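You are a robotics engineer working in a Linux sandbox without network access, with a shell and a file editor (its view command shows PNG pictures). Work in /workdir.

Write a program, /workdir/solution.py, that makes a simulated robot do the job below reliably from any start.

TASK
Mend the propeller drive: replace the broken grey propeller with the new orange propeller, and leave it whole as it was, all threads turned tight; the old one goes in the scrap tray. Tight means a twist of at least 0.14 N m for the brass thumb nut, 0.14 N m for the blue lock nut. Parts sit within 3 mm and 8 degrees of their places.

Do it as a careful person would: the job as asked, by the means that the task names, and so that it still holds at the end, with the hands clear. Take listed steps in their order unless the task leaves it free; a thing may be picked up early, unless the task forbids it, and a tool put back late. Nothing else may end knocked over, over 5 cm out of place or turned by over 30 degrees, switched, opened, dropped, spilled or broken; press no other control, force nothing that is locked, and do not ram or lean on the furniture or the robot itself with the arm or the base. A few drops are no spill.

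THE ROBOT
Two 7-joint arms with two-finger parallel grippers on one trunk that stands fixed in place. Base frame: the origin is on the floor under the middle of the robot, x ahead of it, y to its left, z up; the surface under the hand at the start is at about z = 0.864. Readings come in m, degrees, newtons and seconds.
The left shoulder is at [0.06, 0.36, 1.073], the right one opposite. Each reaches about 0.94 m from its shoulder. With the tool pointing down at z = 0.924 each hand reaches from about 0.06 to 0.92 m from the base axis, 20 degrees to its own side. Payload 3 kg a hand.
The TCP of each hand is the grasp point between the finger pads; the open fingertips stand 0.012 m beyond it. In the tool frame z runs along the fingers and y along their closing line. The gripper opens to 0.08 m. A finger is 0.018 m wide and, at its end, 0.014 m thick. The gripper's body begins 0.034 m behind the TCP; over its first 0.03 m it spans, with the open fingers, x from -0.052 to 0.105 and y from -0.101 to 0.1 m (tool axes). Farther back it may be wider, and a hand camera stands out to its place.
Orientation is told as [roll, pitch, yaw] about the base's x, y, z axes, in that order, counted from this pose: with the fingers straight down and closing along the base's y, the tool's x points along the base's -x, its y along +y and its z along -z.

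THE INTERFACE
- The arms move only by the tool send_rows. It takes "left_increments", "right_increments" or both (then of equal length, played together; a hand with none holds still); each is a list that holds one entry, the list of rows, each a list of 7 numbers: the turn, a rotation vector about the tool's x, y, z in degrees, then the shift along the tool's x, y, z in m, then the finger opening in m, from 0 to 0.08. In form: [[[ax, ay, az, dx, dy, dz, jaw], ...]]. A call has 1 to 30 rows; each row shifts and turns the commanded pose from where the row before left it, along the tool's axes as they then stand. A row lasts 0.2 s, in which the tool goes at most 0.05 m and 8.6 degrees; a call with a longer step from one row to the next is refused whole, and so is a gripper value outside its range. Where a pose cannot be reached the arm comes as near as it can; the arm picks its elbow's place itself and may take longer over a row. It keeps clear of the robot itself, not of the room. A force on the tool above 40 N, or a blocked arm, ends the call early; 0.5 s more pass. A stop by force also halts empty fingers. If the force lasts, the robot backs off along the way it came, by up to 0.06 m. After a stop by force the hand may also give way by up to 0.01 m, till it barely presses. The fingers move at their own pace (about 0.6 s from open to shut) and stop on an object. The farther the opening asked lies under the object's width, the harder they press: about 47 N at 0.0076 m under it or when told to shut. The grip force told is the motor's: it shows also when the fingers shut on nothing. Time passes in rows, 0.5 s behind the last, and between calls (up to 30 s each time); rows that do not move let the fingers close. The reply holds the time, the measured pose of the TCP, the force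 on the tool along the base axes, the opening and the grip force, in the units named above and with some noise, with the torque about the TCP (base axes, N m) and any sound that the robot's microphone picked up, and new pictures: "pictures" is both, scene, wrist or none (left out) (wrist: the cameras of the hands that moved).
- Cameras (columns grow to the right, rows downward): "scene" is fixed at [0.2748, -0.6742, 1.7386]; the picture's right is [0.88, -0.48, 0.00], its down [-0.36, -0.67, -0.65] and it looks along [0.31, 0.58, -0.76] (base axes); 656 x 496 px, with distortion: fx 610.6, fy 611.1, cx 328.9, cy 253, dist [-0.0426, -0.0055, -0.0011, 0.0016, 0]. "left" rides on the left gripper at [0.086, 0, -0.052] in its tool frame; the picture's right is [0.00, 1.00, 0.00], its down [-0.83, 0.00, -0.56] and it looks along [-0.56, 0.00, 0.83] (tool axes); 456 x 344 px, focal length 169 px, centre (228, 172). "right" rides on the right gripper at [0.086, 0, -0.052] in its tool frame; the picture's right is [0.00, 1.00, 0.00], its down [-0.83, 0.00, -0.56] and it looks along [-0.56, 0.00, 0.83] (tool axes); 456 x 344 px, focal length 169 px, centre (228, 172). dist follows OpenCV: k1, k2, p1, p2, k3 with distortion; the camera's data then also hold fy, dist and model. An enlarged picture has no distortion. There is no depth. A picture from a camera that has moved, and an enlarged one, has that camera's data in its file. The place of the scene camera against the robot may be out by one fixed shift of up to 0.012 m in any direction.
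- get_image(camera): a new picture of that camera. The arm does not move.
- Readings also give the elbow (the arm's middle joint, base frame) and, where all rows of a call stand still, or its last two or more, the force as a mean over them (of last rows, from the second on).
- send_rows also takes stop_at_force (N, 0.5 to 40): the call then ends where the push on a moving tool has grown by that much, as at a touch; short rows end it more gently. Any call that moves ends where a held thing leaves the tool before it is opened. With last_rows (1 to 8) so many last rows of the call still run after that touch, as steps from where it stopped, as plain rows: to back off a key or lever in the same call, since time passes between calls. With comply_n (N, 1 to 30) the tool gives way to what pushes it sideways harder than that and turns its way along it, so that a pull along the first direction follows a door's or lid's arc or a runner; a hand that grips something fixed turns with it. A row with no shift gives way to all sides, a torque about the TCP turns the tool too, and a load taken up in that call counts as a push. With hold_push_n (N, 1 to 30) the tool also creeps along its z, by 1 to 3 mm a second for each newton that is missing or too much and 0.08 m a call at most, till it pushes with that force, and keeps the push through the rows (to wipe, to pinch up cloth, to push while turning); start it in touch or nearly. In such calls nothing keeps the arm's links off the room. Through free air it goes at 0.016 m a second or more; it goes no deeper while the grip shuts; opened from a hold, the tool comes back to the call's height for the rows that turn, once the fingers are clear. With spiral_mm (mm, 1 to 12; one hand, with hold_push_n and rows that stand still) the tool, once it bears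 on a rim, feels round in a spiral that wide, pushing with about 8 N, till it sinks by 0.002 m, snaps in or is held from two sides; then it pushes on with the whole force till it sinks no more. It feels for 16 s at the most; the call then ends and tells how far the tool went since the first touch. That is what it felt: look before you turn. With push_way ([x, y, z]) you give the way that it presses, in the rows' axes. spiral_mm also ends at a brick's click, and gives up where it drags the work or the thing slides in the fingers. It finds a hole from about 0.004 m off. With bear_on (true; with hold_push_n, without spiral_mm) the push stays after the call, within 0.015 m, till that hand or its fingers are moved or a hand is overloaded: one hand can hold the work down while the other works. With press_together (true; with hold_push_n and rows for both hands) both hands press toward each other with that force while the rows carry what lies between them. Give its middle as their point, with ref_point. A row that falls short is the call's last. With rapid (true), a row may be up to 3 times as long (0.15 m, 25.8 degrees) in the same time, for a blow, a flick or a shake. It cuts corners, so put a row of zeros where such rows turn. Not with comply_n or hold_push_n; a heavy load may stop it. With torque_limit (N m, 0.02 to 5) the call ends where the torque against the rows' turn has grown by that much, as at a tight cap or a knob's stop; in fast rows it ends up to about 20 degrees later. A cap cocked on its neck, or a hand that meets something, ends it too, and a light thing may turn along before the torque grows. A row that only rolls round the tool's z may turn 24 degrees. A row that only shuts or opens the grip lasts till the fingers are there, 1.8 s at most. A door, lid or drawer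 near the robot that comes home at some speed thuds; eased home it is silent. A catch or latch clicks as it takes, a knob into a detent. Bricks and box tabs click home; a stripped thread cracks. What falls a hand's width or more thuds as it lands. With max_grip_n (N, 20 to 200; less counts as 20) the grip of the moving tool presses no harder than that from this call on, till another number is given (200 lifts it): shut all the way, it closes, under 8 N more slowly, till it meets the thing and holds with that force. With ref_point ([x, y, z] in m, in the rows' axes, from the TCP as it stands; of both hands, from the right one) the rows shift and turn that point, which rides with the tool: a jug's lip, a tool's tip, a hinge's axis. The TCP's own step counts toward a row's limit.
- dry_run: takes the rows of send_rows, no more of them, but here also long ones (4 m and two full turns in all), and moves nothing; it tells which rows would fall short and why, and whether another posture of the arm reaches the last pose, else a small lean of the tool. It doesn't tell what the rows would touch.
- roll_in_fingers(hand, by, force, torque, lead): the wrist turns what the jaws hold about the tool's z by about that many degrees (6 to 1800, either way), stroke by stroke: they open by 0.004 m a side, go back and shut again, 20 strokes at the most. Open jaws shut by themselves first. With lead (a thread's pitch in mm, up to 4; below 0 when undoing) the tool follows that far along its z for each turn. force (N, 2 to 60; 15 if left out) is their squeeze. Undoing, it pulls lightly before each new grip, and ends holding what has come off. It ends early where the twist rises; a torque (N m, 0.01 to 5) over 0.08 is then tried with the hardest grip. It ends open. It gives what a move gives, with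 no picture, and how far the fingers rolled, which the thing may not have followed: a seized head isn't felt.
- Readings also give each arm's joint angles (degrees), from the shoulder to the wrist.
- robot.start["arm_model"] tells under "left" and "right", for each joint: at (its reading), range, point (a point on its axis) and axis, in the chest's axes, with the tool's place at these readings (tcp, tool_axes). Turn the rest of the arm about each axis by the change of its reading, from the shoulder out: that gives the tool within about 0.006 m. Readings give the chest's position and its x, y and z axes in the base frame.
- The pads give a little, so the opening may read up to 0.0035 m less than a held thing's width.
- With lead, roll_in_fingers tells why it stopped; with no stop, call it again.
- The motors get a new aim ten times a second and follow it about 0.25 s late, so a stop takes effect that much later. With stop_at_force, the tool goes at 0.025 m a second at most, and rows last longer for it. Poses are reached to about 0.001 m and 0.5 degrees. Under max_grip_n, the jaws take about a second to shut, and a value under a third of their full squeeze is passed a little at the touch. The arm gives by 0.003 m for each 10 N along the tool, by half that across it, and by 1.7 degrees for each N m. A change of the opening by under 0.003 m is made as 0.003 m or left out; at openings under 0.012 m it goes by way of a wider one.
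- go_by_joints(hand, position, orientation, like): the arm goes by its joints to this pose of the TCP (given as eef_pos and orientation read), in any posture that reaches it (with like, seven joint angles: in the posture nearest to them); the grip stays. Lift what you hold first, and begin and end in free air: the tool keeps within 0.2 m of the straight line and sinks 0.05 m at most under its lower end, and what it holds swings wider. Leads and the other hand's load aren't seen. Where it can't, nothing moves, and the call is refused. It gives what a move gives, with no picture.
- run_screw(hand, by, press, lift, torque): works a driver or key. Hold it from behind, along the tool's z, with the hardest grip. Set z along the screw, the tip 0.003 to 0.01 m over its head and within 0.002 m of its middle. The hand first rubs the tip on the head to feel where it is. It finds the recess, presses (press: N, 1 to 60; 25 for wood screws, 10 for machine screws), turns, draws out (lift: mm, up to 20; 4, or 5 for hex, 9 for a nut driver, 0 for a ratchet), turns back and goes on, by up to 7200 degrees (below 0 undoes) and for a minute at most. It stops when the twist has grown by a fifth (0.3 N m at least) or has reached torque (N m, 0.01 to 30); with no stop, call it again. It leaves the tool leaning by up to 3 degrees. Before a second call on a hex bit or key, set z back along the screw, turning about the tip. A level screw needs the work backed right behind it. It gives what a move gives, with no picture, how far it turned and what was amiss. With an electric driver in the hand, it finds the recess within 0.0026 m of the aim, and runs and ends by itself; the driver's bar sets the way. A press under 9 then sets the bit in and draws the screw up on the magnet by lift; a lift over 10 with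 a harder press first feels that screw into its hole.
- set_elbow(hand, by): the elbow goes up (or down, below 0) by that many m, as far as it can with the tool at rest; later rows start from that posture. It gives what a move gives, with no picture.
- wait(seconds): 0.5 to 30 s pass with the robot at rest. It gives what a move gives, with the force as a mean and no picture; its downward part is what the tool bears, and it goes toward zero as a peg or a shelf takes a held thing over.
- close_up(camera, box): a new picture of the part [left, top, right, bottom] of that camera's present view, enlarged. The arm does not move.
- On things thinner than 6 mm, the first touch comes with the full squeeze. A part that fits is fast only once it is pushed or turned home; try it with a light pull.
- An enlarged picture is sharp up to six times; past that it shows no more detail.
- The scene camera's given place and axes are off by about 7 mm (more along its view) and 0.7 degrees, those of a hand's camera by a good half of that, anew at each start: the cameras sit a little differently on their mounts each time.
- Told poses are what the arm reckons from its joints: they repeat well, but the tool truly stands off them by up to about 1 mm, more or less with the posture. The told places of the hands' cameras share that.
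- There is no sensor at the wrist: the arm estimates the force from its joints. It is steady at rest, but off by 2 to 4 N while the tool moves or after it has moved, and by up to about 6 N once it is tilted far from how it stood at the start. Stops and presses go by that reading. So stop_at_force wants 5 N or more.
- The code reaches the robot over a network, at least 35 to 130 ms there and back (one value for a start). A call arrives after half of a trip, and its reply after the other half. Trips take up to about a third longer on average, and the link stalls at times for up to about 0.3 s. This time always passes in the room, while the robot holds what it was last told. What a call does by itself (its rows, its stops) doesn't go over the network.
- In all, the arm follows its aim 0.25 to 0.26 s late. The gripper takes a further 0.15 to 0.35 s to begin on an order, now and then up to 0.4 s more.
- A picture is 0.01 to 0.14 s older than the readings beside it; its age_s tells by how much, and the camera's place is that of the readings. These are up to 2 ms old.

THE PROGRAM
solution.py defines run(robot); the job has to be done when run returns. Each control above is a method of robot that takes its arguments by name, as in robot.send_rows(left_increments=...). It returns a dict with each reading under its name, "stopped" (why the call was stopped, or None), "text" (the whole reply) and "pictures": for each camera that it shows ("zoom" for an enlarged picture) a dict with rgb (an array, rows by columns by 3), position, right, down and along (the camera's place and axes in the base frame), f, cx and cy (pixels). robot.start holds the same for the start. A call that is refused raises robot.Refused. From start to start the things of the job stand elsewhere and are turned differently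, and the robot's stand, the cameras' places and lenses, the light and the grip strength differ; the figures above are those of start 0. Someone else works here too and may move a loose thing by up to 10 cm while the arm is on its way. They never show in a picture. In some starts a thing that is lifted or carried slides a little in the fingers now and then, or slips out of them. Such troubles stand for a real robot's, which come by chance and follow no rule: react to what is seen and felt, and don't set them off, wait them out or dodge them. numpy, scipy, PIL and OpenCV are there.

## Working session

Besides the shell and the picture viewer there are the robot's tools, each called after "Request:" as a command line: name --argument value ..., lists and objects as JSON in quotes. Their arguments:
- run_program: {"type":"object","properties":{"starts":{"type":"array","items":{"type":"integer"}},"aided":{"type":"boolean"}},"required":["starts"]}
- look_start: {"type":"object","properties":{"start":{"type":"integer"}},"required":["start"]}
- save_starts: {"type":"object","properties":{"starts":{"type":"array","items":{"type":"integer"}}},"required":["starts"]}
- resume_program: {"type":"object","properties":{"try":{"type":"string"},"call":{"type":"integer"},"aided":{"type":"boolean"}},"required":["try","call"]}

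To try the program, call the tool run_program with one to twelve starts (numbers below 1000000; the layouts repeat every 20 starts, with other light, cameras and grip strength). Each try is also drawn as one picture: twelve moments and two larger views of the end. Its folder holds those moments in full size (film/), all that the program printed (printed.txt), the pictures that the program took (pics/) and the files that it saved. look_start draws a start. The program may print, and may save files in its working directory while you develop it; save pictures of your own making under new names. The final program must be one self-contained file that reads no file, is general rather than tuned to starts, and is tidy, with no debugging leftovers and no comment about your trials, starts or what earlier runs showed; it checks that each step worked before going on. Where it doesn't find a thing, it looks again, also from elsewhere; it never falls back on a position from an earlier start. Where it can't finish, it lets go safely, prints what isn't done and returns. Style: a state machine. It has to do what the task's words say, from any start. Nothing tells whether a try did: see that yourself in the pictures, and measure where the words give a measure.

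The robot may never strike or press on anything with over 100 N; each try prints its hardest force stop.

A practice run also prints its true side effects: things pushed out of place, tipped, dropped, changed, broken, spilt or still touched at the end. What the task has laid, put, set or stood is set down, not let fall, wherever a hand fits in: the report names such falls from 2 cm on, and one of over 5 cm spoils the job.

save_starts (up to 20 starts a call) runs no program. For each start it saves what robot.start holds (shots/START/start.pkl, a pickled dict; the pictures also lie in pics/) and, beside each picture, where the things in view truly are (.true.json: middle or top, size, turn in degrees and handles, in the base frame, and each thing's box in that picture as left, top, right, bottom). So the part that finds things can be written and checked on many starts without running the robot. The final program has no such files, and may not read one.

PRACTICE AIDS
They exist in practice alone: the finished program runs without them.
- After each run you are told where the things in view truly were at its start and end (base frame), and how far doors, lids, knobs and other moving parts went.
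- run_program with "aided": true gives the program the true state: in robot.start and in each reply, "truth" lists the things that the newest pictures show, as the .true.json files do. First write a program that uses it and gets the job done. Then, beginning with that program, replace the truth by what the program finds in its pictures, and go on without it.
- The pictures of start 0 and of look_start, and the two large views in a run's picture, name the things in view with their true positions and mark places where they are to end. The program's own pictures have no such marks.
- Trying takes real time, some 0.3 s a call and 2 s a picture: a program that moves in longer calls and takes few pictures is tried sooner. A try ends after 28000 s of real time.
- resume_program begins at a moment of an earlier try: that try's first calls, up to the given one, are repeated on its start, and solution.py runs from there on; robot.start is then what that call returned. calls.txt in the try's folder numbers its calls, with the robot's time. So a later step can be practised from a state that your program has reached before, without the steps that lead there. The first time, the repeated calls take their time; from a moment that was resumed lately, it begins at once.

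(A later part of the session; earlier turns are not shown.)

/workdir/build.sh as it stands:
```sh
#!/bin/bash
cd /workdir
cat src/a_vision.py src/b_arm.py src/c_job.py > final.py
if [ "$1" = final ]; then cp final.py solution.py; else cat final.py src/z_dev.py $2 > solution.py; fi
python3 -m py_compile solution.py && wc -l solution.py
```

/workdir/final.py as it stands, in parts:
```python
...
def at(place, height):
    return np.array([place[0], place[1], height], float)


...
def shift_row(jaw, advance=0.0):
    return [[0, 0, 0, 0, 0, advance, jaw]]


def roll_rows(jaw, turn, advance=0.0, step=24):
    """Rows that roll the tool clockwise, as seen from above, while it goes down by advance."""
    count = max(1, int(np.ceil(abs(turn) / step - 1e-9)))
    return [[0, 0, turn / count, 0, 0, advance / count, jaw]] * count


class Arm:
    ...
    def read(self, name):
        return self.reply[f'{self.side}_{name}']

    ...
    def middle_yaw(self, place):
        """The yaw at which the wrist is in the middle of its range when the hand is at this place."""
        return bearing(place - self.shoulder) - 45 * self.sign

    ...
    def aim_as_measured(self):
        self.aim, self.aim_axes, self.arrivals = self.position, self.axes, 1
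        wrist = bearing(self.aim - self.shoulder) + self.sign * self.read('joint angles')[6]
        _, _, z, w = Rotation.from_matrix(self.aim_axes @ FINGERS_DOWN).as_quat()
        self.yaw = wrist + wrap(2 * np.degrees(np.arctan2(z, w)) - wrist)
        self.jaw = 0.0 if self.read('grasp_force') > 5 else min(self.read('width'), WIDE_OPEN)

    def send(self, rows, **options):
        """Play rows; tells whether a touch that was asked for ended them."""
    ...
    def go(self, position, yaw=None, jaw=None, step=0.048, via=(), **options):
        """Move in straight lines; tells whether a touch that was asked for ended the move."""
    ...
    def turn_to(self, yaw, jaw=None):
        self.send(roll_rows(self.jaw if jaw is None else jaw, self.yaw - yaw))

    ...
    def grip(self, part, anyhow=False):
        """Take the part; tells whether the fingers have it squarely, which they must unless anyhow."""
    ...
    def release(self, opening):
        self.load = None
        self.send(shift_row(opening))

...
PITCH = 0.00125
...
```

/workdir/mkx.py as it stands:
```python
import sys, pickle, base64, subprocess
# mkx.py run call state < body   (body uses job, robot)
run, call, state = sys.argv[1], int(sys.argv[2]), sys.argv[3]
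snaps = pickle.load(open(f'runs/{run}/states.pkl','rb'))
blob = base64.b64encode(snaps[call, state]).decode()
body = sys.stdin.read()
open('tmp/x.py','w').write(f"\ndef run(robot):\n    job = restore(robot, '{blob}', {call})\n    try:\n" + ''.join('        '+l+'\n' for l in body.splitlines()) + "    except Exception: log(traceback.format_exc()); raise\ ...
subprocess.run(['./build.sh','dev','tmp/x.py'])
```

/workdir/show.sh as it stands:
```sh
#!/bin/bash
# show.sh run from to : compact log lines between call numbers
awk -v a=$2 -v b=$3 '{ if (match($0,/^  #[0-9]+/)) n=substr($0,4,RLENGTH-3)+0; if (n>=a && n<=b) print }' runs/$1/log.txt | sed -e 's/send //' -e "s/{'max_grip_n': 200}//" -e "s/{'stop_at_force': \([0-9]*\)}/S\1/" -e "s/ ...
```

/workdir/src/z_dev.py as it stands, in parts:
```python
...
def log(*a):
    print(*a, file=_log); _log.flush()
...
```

```bash
cd /workdir; ./show.sh 029_start47 440 480 230 | head -90; echo ....; ./show.sh 029_start47 900 921 330; grep -h "roll" runs/029*/log.txt | sed -e 's/.*F\[[^]]*\]//' -e "s/{.*}//" | cut -c1-230
```

```text
#440 t752 l n1 p[0.6748,0.0199,1.023] o[0.1,0.1,69.8] F[2.0,1.6,-1.5] w0.0229 g44 J97  
#441 t756 l n14 p[0.6747,0.0198,1.0221] o[0.0,-0.1,141.5] F[0.9,0.6,-0.7] w0.0229 g44 J-177  
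TRUE blue [0.675,0.02,1.013] 51.0 0
#442 t757 l n1 p[0.6747,0.0198,1.0221] o[0.0,-0.1,141.6] F[0.6,0.6,-0.7] w0.0319 g0 J-177  
#443 t760 l n13 p[0.6748,0.0193,1.0221] o[-0.1,-0.1,70.1] F[1.8,0.2,0.4] w0.0319 g0 J98  
#444 t762 l n1 p[0.6747,0.0195,1.022] o[-0.1,-0.2,69.8] F[0.9,-0.8,0.6] w0.0226 g44 J97  
#445 t765 l n14 p[0.675,0.0196,1.0211] o[-0.3,0.1,141.5] F[1.6,-0.7,0.2] w0.0226 g44 J-177  
TRUE blue [0.675,0.02,1.012] 124.0 0
#446 t766 l n1 p[0.675,0.0196,1.0211] o[-0.3,0.1,141.5] F[1.4,-0.6,0.4] w0.0314 g0 J-177  
#447 t769 l n13 p[0.675,0.0196,1.0206] o[0.0,-0.1,70.2] F[0.3,0.7,-0.3] w0.0314 g0 J98  
#448 t770 l n1 p[0.6749,0.0196,1.0206] o[0.0,-0.1,69.5] F[2.0,0.5,-0.6] w0.0228 g44 J97  
#449 t774 l n14 p[0.6747,0.0196,1.0195] o[0.0,0.1,141.6] F[1.8,0.8,1.0] w0.0228 g44 J-177  
TRUE blue [0.675,0.02,1.011] -164.0 0
#450 t775 l n1 p[0.6747,0.0196,1.0195] o[0.0,0.1,141.6] F[1.6,1.0,1.2] w0.0318 g0 J-177  
#451 t778 l n13 p[0.6747,0.0195,1.0198] o[0.0,0.0,70.1] F[1.9,2.5,-0.1] w0.0318 g0 J97  
#452 t780 l n1 p[0.6747,0.0194,1.0196] o[0.1,0.0,69.8] F[1.5,2.5,0.1] w0.0228 g44 J97  
#453 t783 l n14 p[0.6747,0.0196,1.0198] o[-0.1,0.1,142.0] F[1.1,0.1,0.4] w0.0229 g44 J-176  
TRUE blue [0.675,0.02,1.01] 50.0 0
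#454 t785 l n1 p[0.6747,0.0196,1.0198] o[-0.1,0.1,141.5] F[1.3,0.2,-0.8] w0.0319 g0 J-177  
#455 t788 l n13 p[0.6749,0.0194,1.0198] o[-0.1,0.2,69.7] F[2.1,-0.7,-0.2] w0.0319 g0 J97  
#456 t789 l n1 p[0.6746,0.0194,1.0197] o[-0.1,0.1,69.2] F[0.8,0.0,0.2] w0.0226 g44 J96  
#457 t792 l n14 p[0.6746,0.0197,1.0199] o[-0.1,0.0,141.7] F[0.9,-1.2,2.0] w0.0229 g44 J-177  
#458 t794 l n1 p[0.6747,0.0198,1.019] o[-0.1,0.0,141.7] F[1.3,-0.7,0.1] w0.0319 g0 J-177  
#459 t796 l n9 p[0.6751,0.0197,1.0194] o[-0.2,-0.1,-13.7] F[1.7,0.4,-0.9] w0.0319 g0 J17  
#460 t797 l n1 p[0.6752,0.0199,1.0193] o[-0.1,-0.1,-14.2] F[1.6,0.5,-0.5] w0.0319 g0 J17  
#461 t813 roll l n0 p[0.675,0.0189,1.0197] o[0.0,0.1,-75.6] F[1.1,0.6,-0.1] w0.0372 g0 J-42 {'hand': 'left','by': 60,'force': 15,'torque': 0.17,'lead': 1.25} ['fingers rolled: 60.0','strokes: 2']
#462 t814 l n1 p[0.675,0.0189,1.0197] o[0.0,0.1,-75.6] F[1.0,0.8,0.0] w0.0402 g0 J-42  
#463 t816 l n3 p[0.6747,0.0193,1.0393] o[0.0,0.0,-75.6] F[1.5,-0.2,0.5] w0.0402 g0 J-42  
#464 t817 l n2 p[0.6746,0.0208,1.0395] o[-0.3,-0.3,-90.6] F[0.0,-0.4,0.4] w0.0162 g0 J-56  
#465 t818 l n1 p[0.6746,0.0207,1.0395] o[-0.3,-0.3,-90.6] F[0.0,-0.6,0.0] w0.0162 g0 J-56  
#466 t820 l n10 p[0.6748,0.0208,1.028] o[-0.2,-0.3,-90.6] F[0.7,0.6,-0.6] w0.0162 g0 J-56 S5 ['row 9: TOUCH']
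#467 t822 l n4 p[0.6748,0.0207,1.028] o[-0.3,-0.3,-90.6] F[0.3,0.9,-0.2] w0.0162 g0 J-56 S5 ['row 3: TOUCH']
TOP blue lock nut 1.0160 seated 1.0161 shaft [0.6749 0.0196 0.976 ]
#468 t823 l n1 p[0.6747,0.0208,1.0318] o[-0.3,-0.3,-90.6] F[0.5,0.8,0.0] w0.0392 g0 J-56  
#469 t824 l n1 p[0.6747,0.0208,1.0317] o[-0.3,-0.3,-90.6] F[0.6,1.0,-0.3] w0.0392 g0 J-56  
#470 t825 l n2 p[0.6747,0.0208,1.0198] o[-0.2,-0.3,-90.6] F[2.0,-0.1,0.2] w0.0392 g0 J-56  
#471 t827 l n7 p[0.6746,0.0202,1.0197] o[-0.1,0.4,70.1] F[1.7,-0.6,-1.0] w0.0312 g0 J97  
#472 t828 l n1 p[0.6748,0.0205,1.0194] o[-0.2,0.4,70.0] F[0.9,0.0,-0.3] w0.0226 g44 J97  
#473 t831 l n14 p[0.6743,0.0201,1.0198] o[0.0,0.2,142.0] F[-1.2,-1.7,0.4] w0.0229 g44 J-176  
#474 t833 l n1 p[0.6749,0.0207,1.0193] o[0.0,0.2,142.0] F[1.2,0.0,-0.4] w0.0319 g0 J-176  
#475 t835 l n9 p[0.6749,0.0204,1.02] o[-0.2,-0.1,-13.5] F[2.2,0.1,0.0] w0.0319 g0 J18  
#476 t836 l n1 p[0.6749,0.0202,1.0196] o[-0.1,-0.1,-14.0] F[1.9,0.1,0.4] w0.0319 g0 J17  
#477 t850 roll l n0 p[0.6747,0.0198,1.0199] o[0.0,0.0,-76.1] F[0.5,0.7,-0.5] w0.0372 g0 J-42 {'hand': 'left','by': 60,'force': 15,'torque': 0.17,'lead': 1.25} ['fingers rolled: 60.0','strokes: 2']
#478 t852 l n1 p[0.6748,0.0198,1.0199] o[0.0,0.0,-76.1] F[0.4,0.6,-0.5] w0.0402 g0 J-42  
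#479 t853 l n3 p[0.6745,0.0199,1.0397] o[0.0,0.0,-76.1] F[0.6,0.5,-0.1] w0.0402 g0 J-42  
STATE take_off blue lock nut call 479
#480 t854 l n2 p[0.6745,0.0196,1.0398] o[0.0,0.0,-90.7] F[2.5,0.4,-0.7] w0.0162 g0 J-56  
....
#900 t1631 l n13 p[0.6749,0.0197,1.021] o[-0.1,0.1,69.6] F[2.5,0.4,0.4] w0.0314 g0 J90  
#901 t1632 l n1 p[0.6748,0.0196,1.021] o[-0.1,0.1,69.5] F[2.4,0.4,0.2] w0.0229 g44 J90  
#902 t1636 l n14 p[0.6747,0.0197,1.02] o[-0.3,0.0,141.5] F[1.4,1.2,1.1] w0.0229 g44 J-184  
TRUE blue [0.675,0.02,1.011] -160.0 0
#903 t1637 l n1 p[0.6747,0.0197,1.02] o[-0.3,0.0,141.5] F[1.4,0.9,1.0] w0.0319 g0 J-184  
#904 t1640 l n13 p[0.6749,0.0194,1.0199] o[0.1,-0.2,70.1] F[1.6,0.3,0.3] w0.0319 g0 J91  
#905 t1641 l n1 p[0.6749,0.0198,1.0196] o[0.2,-0.2,69.7] F[0.5,1.0,0.5] w0.0226 g44 J90  
#906 t1645 l n14 p[0.675,0.0195,1.0196] o[-0.1,0.0,141.8] F[2.0,0.9,-0.2] w0.0229 g44 J-184  
TRUE blue [0.675,0.02,1.01] 53.0 0
#907 t1646 l n1 p[0.675,0.0195,1.0196] o[-0.1,0.0,141.8] F[2.0,0.9,-0.3] w0.0319 g0 J-184  
#908 t1649 l n13 p[0.6748,0.0193,1.019] o[0.1,-0.1,70.2] F[-0.1,-0.3,-0.2] w0.0319 g0 J91  
#909 t1651 l n1 p[0.6748,0.0196,1.0198] o[0.1,-0.1,69.4] F[-0.2,0.8,0.7] w0.0226 g44 J90  
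#910 t1654 l n14 p[0.6752,0.0196,1.0198] o[-0.1,0.0,141.6] F[1.4,-0.8,-0.1] w0.0229 g43 J-184  
#911 t1656 l n1 p[0.6752,0.0196,1.0198] o[-0.1,0.0,141.6] F[1.6,0.0,-0.1] w0.0319 g0 J-184  
#912 t1658 l n9 p[0.6752,0.0197,1.0197] o[0.1,-0.2,-14.1] F[1.6,0.8,0.6] w0.0319 g0 J11  
#913 t1659 l n1 p[0.6752,0.0196,1.0198] o[0.1,-0.2,-14.7] F[1.8,0.7,0.9] w0.0319 g0 J10  
#914 t1671 roll l n0 p[0.6752,0.0196,1.0198] o[0.0,-0.2,-24.2] F[2.1,0.2,0.3] w0.0370 g0 J2 {'hand': 'left','by': 60,'force': 15,'torque': 0.17,'lead': 1.25} ['fingers rolled: 2.0','strokes: 2','stopped: the twist at the wrist rose to the torque asked for']
#915 t1673 l n1 p[0.6752,0.0196,1.0198] o[0.0,-0.2,-24.2] F[2.1,0.5,0.3] w0.0398 g0 J2  
#916 t1674 l n3 p[0.6748,0.0195,1.0397] o[0.0,-0.2,-24.2] F[2.0,0.2,-0.2] w0.0398 g0 J2  
#917 t1675 l n3 p[0.6748,0.0193,1.0395] o[0.1,0.1,-90.9] F[0.5,0.7,-1.4] w0.0158 g0 J-62  
#918 t1676 l n1 p[0.6751,0.0195,1.0392] o[0.1,0.1,-90.5] F[0.6,0.6,-0.7] w0.0158 g0 J-61  
#919 t1677 l n1 p[0.6751,0.0196,1.0392] o[0.1,0.1,-90.5] F[0.8,0.5,-0.8] w0.0158 g0 J-61  
#920 t1679 l n10 p[0.6752,0.02,1.0281] o[0.1,0.1,-90.5] F[1.0,-0.8,-0.6] w0.0158 g0 J-61 S5 ['row 9: TOUCH']
#921 t1681 l n5 p[0.6751,0.0199,1.0281] o[0.1,0.1,-90.5] F[0.6,-1.2,-0.3] w0.0158 g0 J-61 S5 ['row 3: TOUCH']
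TOP blue lock nut 1.0161 seated 1.0161 shaft [0.6749 0.0195 0.976 ]
STATE next_step blue lock nut call 921
STATE pick_up spinner cone call 921
 w0.0407 g0 J23/31/8/84/-4/65/10  ['stops so far: 1, the hardest at 40 N', 'fingers rolled: 1.0', 'strokes: 2', 'stopped: the twist at the wrist rose to the torque asked for']
 w0.0367 g0 J22/30/9/83/-5/67/6  ['stops so far: 1, the hardest at 40 N', 'fingers rolled: 2.0', 'strokes: 2', 'stopped: the twist at the wrist rose to the torque asked for']
 w0.0408 g0 J22/31/9/84/-5/65/5  ['fingers rolled: 11.0', 'strokes: 2', 'stopped: the twist at the wrist rose to the torque asked for']
 w0.0367 g0 J22/30/9/84/-5/66/5  ['fingers rolled: 12.0', 'strokes: 2', 'stopped: the twist at the wrist rose to the torque asked for']
 w0.0406 g0 J26/31/4/84/-2/65/6  ['fingers rolled: 2.0', 'strokes: 2', 'stopped: the twist at the wrist rose to the torque asked for']
 w0.0360 g0 J23/30/7/83/-4/66/16  ['fingers rolled: 1.0', 'strokes: 2', 'stopped: the twist at the wrist rose to the torque asked for']
 w0.0407 g0 J22/31/8/84/-5/65/9  ['fingers rolled: 2.0', 'strokes: 2', 'stopped: the twist at the wrist rose to the torque asked for']
 w0.0370 g0 J22/30/9/83/-5/66/5  ['fingers rolled: 2.0', 'strokes: 2', 'stopped: the twist at the wrist rose to the torque asked for']
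 w0.0407 g0 J24/31/7/84/-4/65/6  ['fingers rolled: 2.0', 'strokes: 2', 'stopped: the twist at the wrist rose to the torque asked for']
 w0.0368 g0 J22/30/9/84/-5/66/5  ['fingers rolled: 2.0', 'strokes: 2', 'stopped: the twist at the wrist rose to the torque asked for']
 w0.0407 g0 J27/36/7/76/-5/68/13  ['fingers rolled: 2.0', 'strokes: 2', 'stopped: the twist at the wrist rose to the torque asked for']
 w0.0367 g0 J27/36/8/75/-5/70/10  ['fingers rolled: 2.0', 'strokes: 2', 'stopped: the twist at the wrist rose to the torque asked for']
 w0.0408 g0 J23/31/8/85/-4/65/5  ['fingers rolled: 2.0', 'strokes: 2', 'stopped: the twist at the wrist rose to the torque asked for']
 w0.0368 g0 J24/30/6/84/-3/66/5  ['fingers rolled: 11.0', 'strokes: 2', 'stopped: the twist at the wrist rose to the torque asked for']
 w0.0408 g0 J23/31/8/84/-5/65/0  ['fingers rolled: 1.0', 'strokes: 2', 'stopped: the twist at the wrist rose to the torque asked for']
 w0.0372 g0 J16/31/16/83/-9/67/-42  ['fingers rolled: 60.0', 'strokes: 2']
 w0.0372 g0 J16/31/17/83/-9/67/-42  ['fingers rolled: 60.0', 'strokes: 2']
 w0.0368 g0 J23/30/8/84/-4/66/-43  ['fingers rolled: 60.0', 'strokes: 1']
 w0.0372 g0 J22/30/8/83/-4/66/-44  ['fingers rolled: 60.0', 'strokes: 2']
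 w0.0372 g0 J18/31/14/84/-8/67/-42  ['fingers rolled: 60.0', 'strokes: 2']
 w0.0360 g0 J24/30/7/84/-4/66/-43  ['fingers rolled: 60.0', 'strokes: 1']
 w0.0370 g0 J37/30/-11/84/6/66/2  ['fingers rolled: 2.0', 'strokes: 2', 'stopped: the twist at the wrist rose to the torque asked for']
 w0.0406 g0 J28/31/1/84/-0/65/4  ['fingers rolled: 2.0', 'strokes: 2', 'stopped: the twist at the wrist rose to the torque asked for']
 w0.0368 g0 J25/30/5/83/-3/67/4  ['fingers rolled: 2.0', 'strokes: 2', 'stopped: the twist at the wrist rose to the torque asked for']
 w0.0408 g0 J25/31/5/85/-3/65/6  ['fingers rolled: 2.0', 'strokes: 2', 'stopped: the twist at the wrist rose to the torque asked for']
 w0.0367 g0 J23/30/7/84/-4/66/-4  ['fingers rolled: 22.0', 'strokes: 2', 'stopped: the twist at the wrist rose to the torque asked for']
 w0.0409 g0 J26/31/4/85/-2/65/7  ['fingers rolled: 1.0', 'strokes: 2', 'stopped: the twist at the wrist rose to the torque asked for']
 w0.0369 g0 J23/30/8/84/-4/66/3  ['fingers rolled: 2.0', 'strokes: 2', 'stopped: the twist at the wrist rose to the torque asked for']
 w0.0407 g0 J26/30/3/85/-2/65/7  ['fingers rolled: 2.0', 'strokes: 2', 'stopped: the twist at the wrist rose to the torque asked for']
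 w0.0368 g0 J22/30/8/84/-5/66/6  ['fingers rolled: 2.0', 'strokes: 2', 'stopped: the twist at the wrist rose to the torque asked for']
```

```bash
cd /workdir; for d in runs/02[4-9]*; do g=$(grep -o "w0.02[0-9]* g[0-9]*" $d/log.txt 2>/dev/null | sed 's/.* g//' | sort -n | uniq -c | sort -rn | awk '$2>30{print $2; exit}'); echo -n "$(basename $d):$g "; done; echo; grep -h "roll " runs/0*/log.txt | grep -v "rose to" | sed -e 's/.*F\[[^]]*\]//' | cut -c1-200 | sort | uniq -c | head -20; grep -l "fingers rolled: 60" runs/0*/log.txt
```

```text
024_start24:43 024_start25: 024_start26:37 024_start27:34 024_start28:36 024_start29: 024_start30: 024_start31:39 025_start0: 025_start1: 025_start5: 026_start0: 026_start1: 026_start2: 026_start3: 026_start4: 026_start5: 026_start6: 026_start7: 027_start32:45 027_start33:34 027_start34:44 027_start35:44 027_start36:37 027_start37:47 027_start38:41 027_start39:37 028_start0:47 028_start1:37 028_start10:44 028_start11:47 028_start2:34 028_start3:40 028_start4:46 028_start5:42 028_start6:41 028_start7:38 028_start8:35 028_start9:37 029_start40:40 029_start41:41 029_start42:35 029_start43:35 029_start44:41 029_start45:37 029_start46:40 029_start47:44 029_start48:34 029_start49:40 029_start50:35 029_start51:36 
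      1  w0.0360 g0 J24/30/7/84/-4/66/-43 {'hand': 'left', 'by': 60, 'force': 15, 'torque': 0.17, 'lead': 1.25} ['fingers rolled: 60.0', 'strokes: 1']
      1  w0.0368 g0 J23/30/8/84/-4/66/-43 {'hand': 'left', 'by': 60, 'force': 15, 'torque': 0.17, 'lead': 1.25} ['fingers rolled: 60.0', 'strokes: 1']
      1  w0.0372 g0 J16/31/16/83/-9/67/-42 {'hand': 'left', 'by': 60, 'force': 15, 'torque': 0.17, 'lead': 1.25} ['fingers rolled: 60.0', 'strokes: 2']
      1  w0.0372 g0 J16/31/17/83/-9/67/-42 {'hand': 'left', 'by': 60, 'force': 15, 'torque': 0.17, 'lead': 1.25} ['fingers rolled: 60.0', 'strokes: 2']
      1  w0.0372 g0 J18/31/14/84/-8/67/-42 {'hand': 'left', 'by': 60, 'force': 15, 'torque': 0.17, 'lead': 1.25} ['fingers rolled: 60.0', 'strokes: 2']
      1  w0.0372 g0 J22/30/8/83/-4/66/-44 {'hand': 'left', 'by': 60, 'force': 15, 'torque': 0.17, 'lead': 1.25} ['fingers rolled: 60.0', 'strokes: 2']
      1  w0.0407 g0 J21/31/10/84/-5/65/-42 {'hand': 'left', 'by': 60, 'force': 15, 'torque': 0.17, 'lead': 1.25} ['fingers rolled: 60.0', 'strokes: 1']
      1  w0.0407 g0 J21/31/10/85/-6/65/-42 {'hand': 'left', 'by': 60, 'force': 15, 'torque': 0.17, 'lead': 1.25} ['fingers rolled: 60.0', 'strokes: 1']
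      1  w0.0408 g0 J-34 {'hand': 'left', 'by': 60, 'force': 15, 'torque': 0.17, 'lead': 1.25} ['fingers rolled: 60.0', 'strokes: 1']
      1  w0.0409 g0 J20/31/12/84/-6/65/-42 {'hand': 'left', 'by': 60, 'force': 15, 'torque': 0.17, 'lead': 1.25} ['fingers rolled: 60.0', 'strokes: 1']
      1  w0.0410 g0 J-38 {'hand': 'left', 'by': 60, 'force': 15, 'torque': 0.17, 'lead': 1.25} ['fingers rolled: 60.0', 'strokes: 1']
      1  w0.0412 g0 J-30 {'hand': 'left', 'by': 60, 'force': 15, 'torque': 0.17, 'lead': 1.25} ['fingers rolled: 60.0', 'strokes: 1']
      1  w0.0412 g0 J21/31/10/84/-6/65/-42 {'hand': 'left', 'by': 60, 'force': 15, 'torque': 0.17, 'lead': 1.25} ['fingers rolled: 60.0', 'strokes: 1']
      1  w0.0412 g0 J22/31/9/85/-5/65/-42 {'hand': 'left', 'by': 60, 'force': 15, 'torque': 0.17, 'lead': 1.25} ['fingers rolled: 60.0', 'strokes: 1']
      1  w0.0413 g0 J-36 {'hand': 'left', 'by': 60, 'force': 15, 'torque': 0.17, 'lead': 1.25} ['fingers rolled: 60.0', 'strokes: 1']
      2  w0.0413 g0 J21/31/10/84/-6/65/-42 {'hand': 'left', 'by': 60, 'force': 15, 'torque': 0.17, 'lead': 1.25} ['fingers rolled: 60.0', 'strokes: 1']
      1  w0.0414 g0 J-42 {'hand': 'left', 'by': 60, 'force': 15, 'torque': 0.17, 'lead': 1.25} ['fingers rolled: 60.0', 'strokes: 1']
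      1  w0.0414 g0 J21/31/10/84/-6/65/-42 {'hand': 'left', 'by': 60, 'force': 15, 'torque': 0.17, 'lead': 1.25} ['fingers rolled: 60.0', 'strokes: 1']
runs/018_start11/log.txt
runs/020_start7/log.txt
runs/021_start7/log.txt
runs/022_start7/log.txt
runs/027_start38/log.txt
runs/029_start47/log.txt
```

```bash
cd /workdir; grep -h "roll \|^STATE" runs/027_start38/log.txt | sed -e 's/.*F\[[^]]*\]//' -e "s/{.*}//" | cut -c1-160 | tail -32; python3 mkx.py 029_start47 414 seat <<'E'
arm=job.arm; arm.aim_as_measured(); part=job.blue
def T(): return arm.read('wrist_torque')
log('start', T())
for rep in range(3):
    arm.release(0.032)
    arm.turn_to(arm.middle_yaw(arm.shaft) + 60, 0.032)
    arm.reply = job.robot.wait(seconds=0.5); log('free', T())
    arm.grip(part); log('gripped', T())
    for k in range(8):
        arm.send(roll_rows(0, 3) + shift_row(0)*2); log('roll', k, T(), arm.read('orientation'))
    arm.send(roll_rows(0, 48, step=8)); log('roll48', T())
    arm.release(0.032); log('released', T())
for tq in (0.14,0.15,0.16,0.17,0.2):
    arm.go(at(arm.shaft, arm.aim[2]), arm.middle_yaw(arm.shaft) + 60)
    arm.reply = job.robot.roll_in_fingers(hand=arm.side, by=60, force=15, torque=tq, lead=1000 * PITCH)
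    log(arm.reply['text'])
    arm.aim_as_measured()
E
```

```text
STATE pick_up new propeller call 256
STATE mount new propeller call 269
STATE seat new propeller call 280
STATE next_step new propeller call 290
STATE pick_up washer call 290
STATE mount washer call 303
STATE seat washer call 309
STATE next_step washer call 313
STATE pick_up brass thumb nut call 313
STATE park brass thumb nut call 325
STATE pick_up brass thumb nut call 339
STATE park brass thumb nut call 348
STATE pick_up brass thumb nut call 363
STATE mount brass thumb nut call 373
STATE seat brass thumb nut call 378
 w0.0409 g0 J20/31/12/84/-6/65/-42  ['fingers rolled: 60.0', 'strokes: 1']
STATE take_off brass thumb nut call 394
STATE turn_over brass thumb nut call 408
STATE mount brass thumb nut call 423
STATE seat brass thumb nut call 431
 w0.0407 g0 J34/30/-7/85/4/65/4  ['fingers rolled: 1.0', 'strokes: 2', 'stopped: the twist at the wrist rose to the torque asked for']
STATE next_step brass thumb nut call 485
STATE pick_up blue lock nut call 485
STATE mount blue lock nut call 498
STATE seat blue lock nut call 506
 w0.0368 g0 J31/30/-3/84/2/66/3  ['fingers rolled: 2.0', 'strokes: 2', 'stopped: the twist at the wrist rose to the torque asked for']
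STATE next_step blue lock nut call 556
STATE pick_up spinner cone call 556
STATE mount spinner cone call 567
STATE seat spinner cone call 584
STATE next_step spinner cone call 589
STATE clear spinner cone call 589
1637 solution.py
```

Request:
resume_program --try "029_start47" --call 460 --aided true

```text
start 47: the program ran to its end; ended at 926 s after 54 calls; force stops 0; side effects: none; picture: runs/030_start47/film.png
truly, at the start (base frame, m): new orange propeller middle [0.63, -0.28, 0.89], turned -90.0 degrees; spinner cone middle [0.675, 0.02, 1.013], turned -90.0 degrees; broken grey propeller middle [0.675, 0.039, 0.982], turned -90.0 degrees; scrap tray top [0.645, 0.36, 0.868], turned -90.0 degrees; scrap tray middle [0.645, 0.36, 0.875], turned -90.0 degrees
truly, at the end (base frame, m): new orange propeller middle [0.675, 0.02, 0.982], turned -90.0 degrees; propeller washer middle [0.674, 0.02, 0.991], turned -90.0 degrees; spinner cone middle [0.665, 0.661, 0.901], turned -90.0 degrees; broken grey propeller middle [0.645, 0.381, 0.874], turned -90.0 degrees; scrap tray top [0.645, 0.36, 0.868], turned -90.0 degrees; upper right workbench drawer middle [0.732, -0.118, 0.72], slid to 0.0 (shut 0.0, open 0.3); propeller leaflet middle [0.793, -0.307, 0.997], turned -83.0 degrees; scrap tray middle [0.645, 0.36, 0.875], turned -90.0 degrees; lower right workbench drawer middle [0.732, -0.118, 0.626], slid to 0.0 (shut 0.0, open 0.3); balsa sheet middle [0.966, 0.32, 0.872], turned -88.0 degrees
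truly, parts that move: upper right workbench drawer slides from 0 (shut) to 300 (open) mm: 0 at the start, 0 to 0 on the way, 0 at the end; lower right workbench drawer slides from 0 (shut) to 300 (open) mm: 0 at the start, 0 to 0 on the way, 0 at the end; vice jaw slides from 0 (shut) to 80 (open) mm: 0 at the start, 0 to 0 on the way, 0 at the end; upper left workbench drawer slides from 0 (shut) to 300 (open) mm: 0 at the start, 0 to 0 on the way, 0 at the end; lower left workbench drawer slides from 0 (shut) to 300 (open) mm: 0 at the start, 0 to 0 on the way, 0 at the end; vice handle turns from 0 (shut) to 7200 (open) degrees: 0 at the start, 0 to 0 on the way, 0 at the end
```

```bash
cd /workdir; grep -v "^  #\|^left_\|^right_\|^chest\|joints allow" runs/030_start47/log.txt | cut -c1-150; grep "roll l" runs/030_start47/log.txt | cut -c1-300
```

```text
start [-0.04, 0.15, 0.0]
        TRUE new [0.675, 0.02, 0.982] -90.0 0
        TRUE cone [0.665, 0.661, 0.901] -90.0 0
        TRUE old [0.645, 0.381, 0.874] -90.0 0
        TRUE leaf [0.793, -0.307, 0.997] -83.0 0
        TRUE tray [0.645, 0.36, 0.875] -90.0 0
free [-0.06, 0.16, 0.01]
gripped [-0.07, 0.19, -0.02]
roll 0 [0.03, 0.17, 0.1] [0.0, 0.0, -17.1]
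roll 1 [-0.02, 0.22, 0.07] [-0.1, -0.1, -20.0]
roll 2 [-0.04, 0.12, -0.05] [-0.1, 0.3, -23.1]
roll 3 [0.07, 0.31, 0.29] [0.0, 0.2, -25.8]
roll 4 [-0.09, 0.19, 0.38] [0.0, 0.2, -28.6]
roll 5 [-0.07, 0.31, 0.32] [-0.1, 0.1, -31.5]
roll 6 [0.05, 0.18, 0.38] [0.0, 0.2, -34.5]
roll 7 [0.07, 0.12, 0.25] [-0.1, 0.3, -37.5]
roll48 [0.02, 0.24, 0.11]
released [0.03, 0.2, -0.02]
free [0.03, 0.1, 0.02]
gripped [0.04, 0.03, 0.03]
roll 0 [-0.11, 0.16, 0.06] [0.0, 0.2, -16.9]
roll 1 [-0.16, 0.32, -0.17] [-0.1, 0.2, -20.2]
roll 2 [0.0, 0.13, -0.01] [0.1, 0.1, -23.1]
roll 3 [0.18, 0.15, 0.23] [0.1, 0.1, -25.5]
roll 4 [0.0, 0.21, 0.23] [0.0, 0.1, -28.6]
roll 5 [-0.07, 0.25, 0.27] [-0.1, 0.1, -31.5]
roll 6 [-0.02, 0.3, 0.35] [-0.1, 0.1, -34.7]
roll 7 [-0.02, 0.2, 0.23] [0.0, 0.2, -37.9]
roll48 [0.03, 0.1, 0.3]
released [0.08, 0.14, 0.06]
free [0.07, -0.01, -0.1]
gripped [0.12, 0.01, -0.09]
roll 0 [-0.01, -0.03, 0.23] [0.0, 0.0, -16.8]
roll 1 [0.01, 0.11, 0.05] [0.0, 0.0, -20.2]
roll 2 [0.0, 0.06, 0.1] [0.0, 0.0, -22.9]
roll 3 [-0.16, 0.12, 0.39] [0.0, 0.0, -25.5]
roll 4 [-0.08, 0.1, 0.45] [-0.1, 0.0, -28.4]
roll 5 [-0.12, 0.18, 0.46] [-0.1, 0.0, -31.6]
roll 6 [0.1, 0.26, 0.27] [-0.1, 0.1, -34.6]
roll 7 [0.01, 0.01, 0.35] [0.0, 0.1, -37.6]
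roll48 [0.05, 0.37, 0.44]
released [0.12, 0.3, 0.11]
t: 862.5
fingers rolled: 12.0
strokes: 2
stopped: the twist at the wrist rose to the torque asked for
t: 876.3
fingers rolled: 12.0
strokes: 2
stopped: the twist at the wrist rose to the torque asked for
t: 890.4
fingers rolled: 12.0
strokes: 2
stopped: the twist at the wrist rose to the torque asked for
t: 908.0
fingers rolled: 60.0
strokes: 2
t: 926.3
fingers rolled: 48.0
strokes: 2
stopped: the twist at the wrist rose to the torque asked for
  #459 t862 roll l n0 p[0.6747, 0.0197, 1.0189] o[0.1, 0.0, -26.2] F[1.2, -0.7, 0.2] w0.0370 g0 J22/30/9/84/-5/66/6 {'hand': 'left', 'by': 60, 'force': 15, 'torque': 0.14, 'lead': 1.25} ['fingers rolled: 12.0', 'strokes: 2', 'stopped: the twist at the wrist rose to the torque asked for']
  #461 t876 roll l n0 p[0.675, 0.0195, 1.019] o[0.0, -0.1, -27.0] F[2.9, 0.8, 0.3] w0.0370 g0 J22/30/9/84/-5/66/5 {'hand': 'left', 'by': 60, 'force': 15, 'torque': 0.15, 'lead': 1.25} ['fingers rolled: 12.0', 'strokes: 2', 'stopped: the twist at the wrist rose to the torque asked for']
  #463 t890 roll l n0 p[0.6751, 0.0195, 1.0191] o[0.0, -0.1, -29.7] F[2.8, 0.6, -0.6] w0.0370 g0 J21/30/10/84/-5/66/2 {'hand': 'left', 'by': 60, 'force': 15, 'torque': 0.16, 'lead': 1.25} ['fingers rolled: 12.0', 'strokes: 2', 'stopped: the twist at the wrist rose to the torque asked for']
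  #465 t908 roll l n0 p[0.6747, 0.0195, 1.0194] o[0.0, -0.1, -76.1] F[0.9, -0.6, 0.5] w0.0372 g0 J16/31/17/83/-9/67/-42 {'hand': 'left', 'by': 60, 'force': 15, 'torque': 0.17, 'lead': 1.25} ['fingers rolled: 60.0', 'strokes: 2']
  #468 t926 roll l n0 p[0.6748, 0.0196, 1.019] o[0.0, -0.2, -28.0] F[1.9, 0.2, 0.3] w0.0368 g0 J22/30/10/84/-5/66/4 {'hand': 'left', 'by': 60, 'force': 15, 'torque': 0.2, 'lead': 1.25} ['fingers rolled: 48.0', 'strokes: 2', 'stopped: the twist at the wrist rose to the torque asked for']
```

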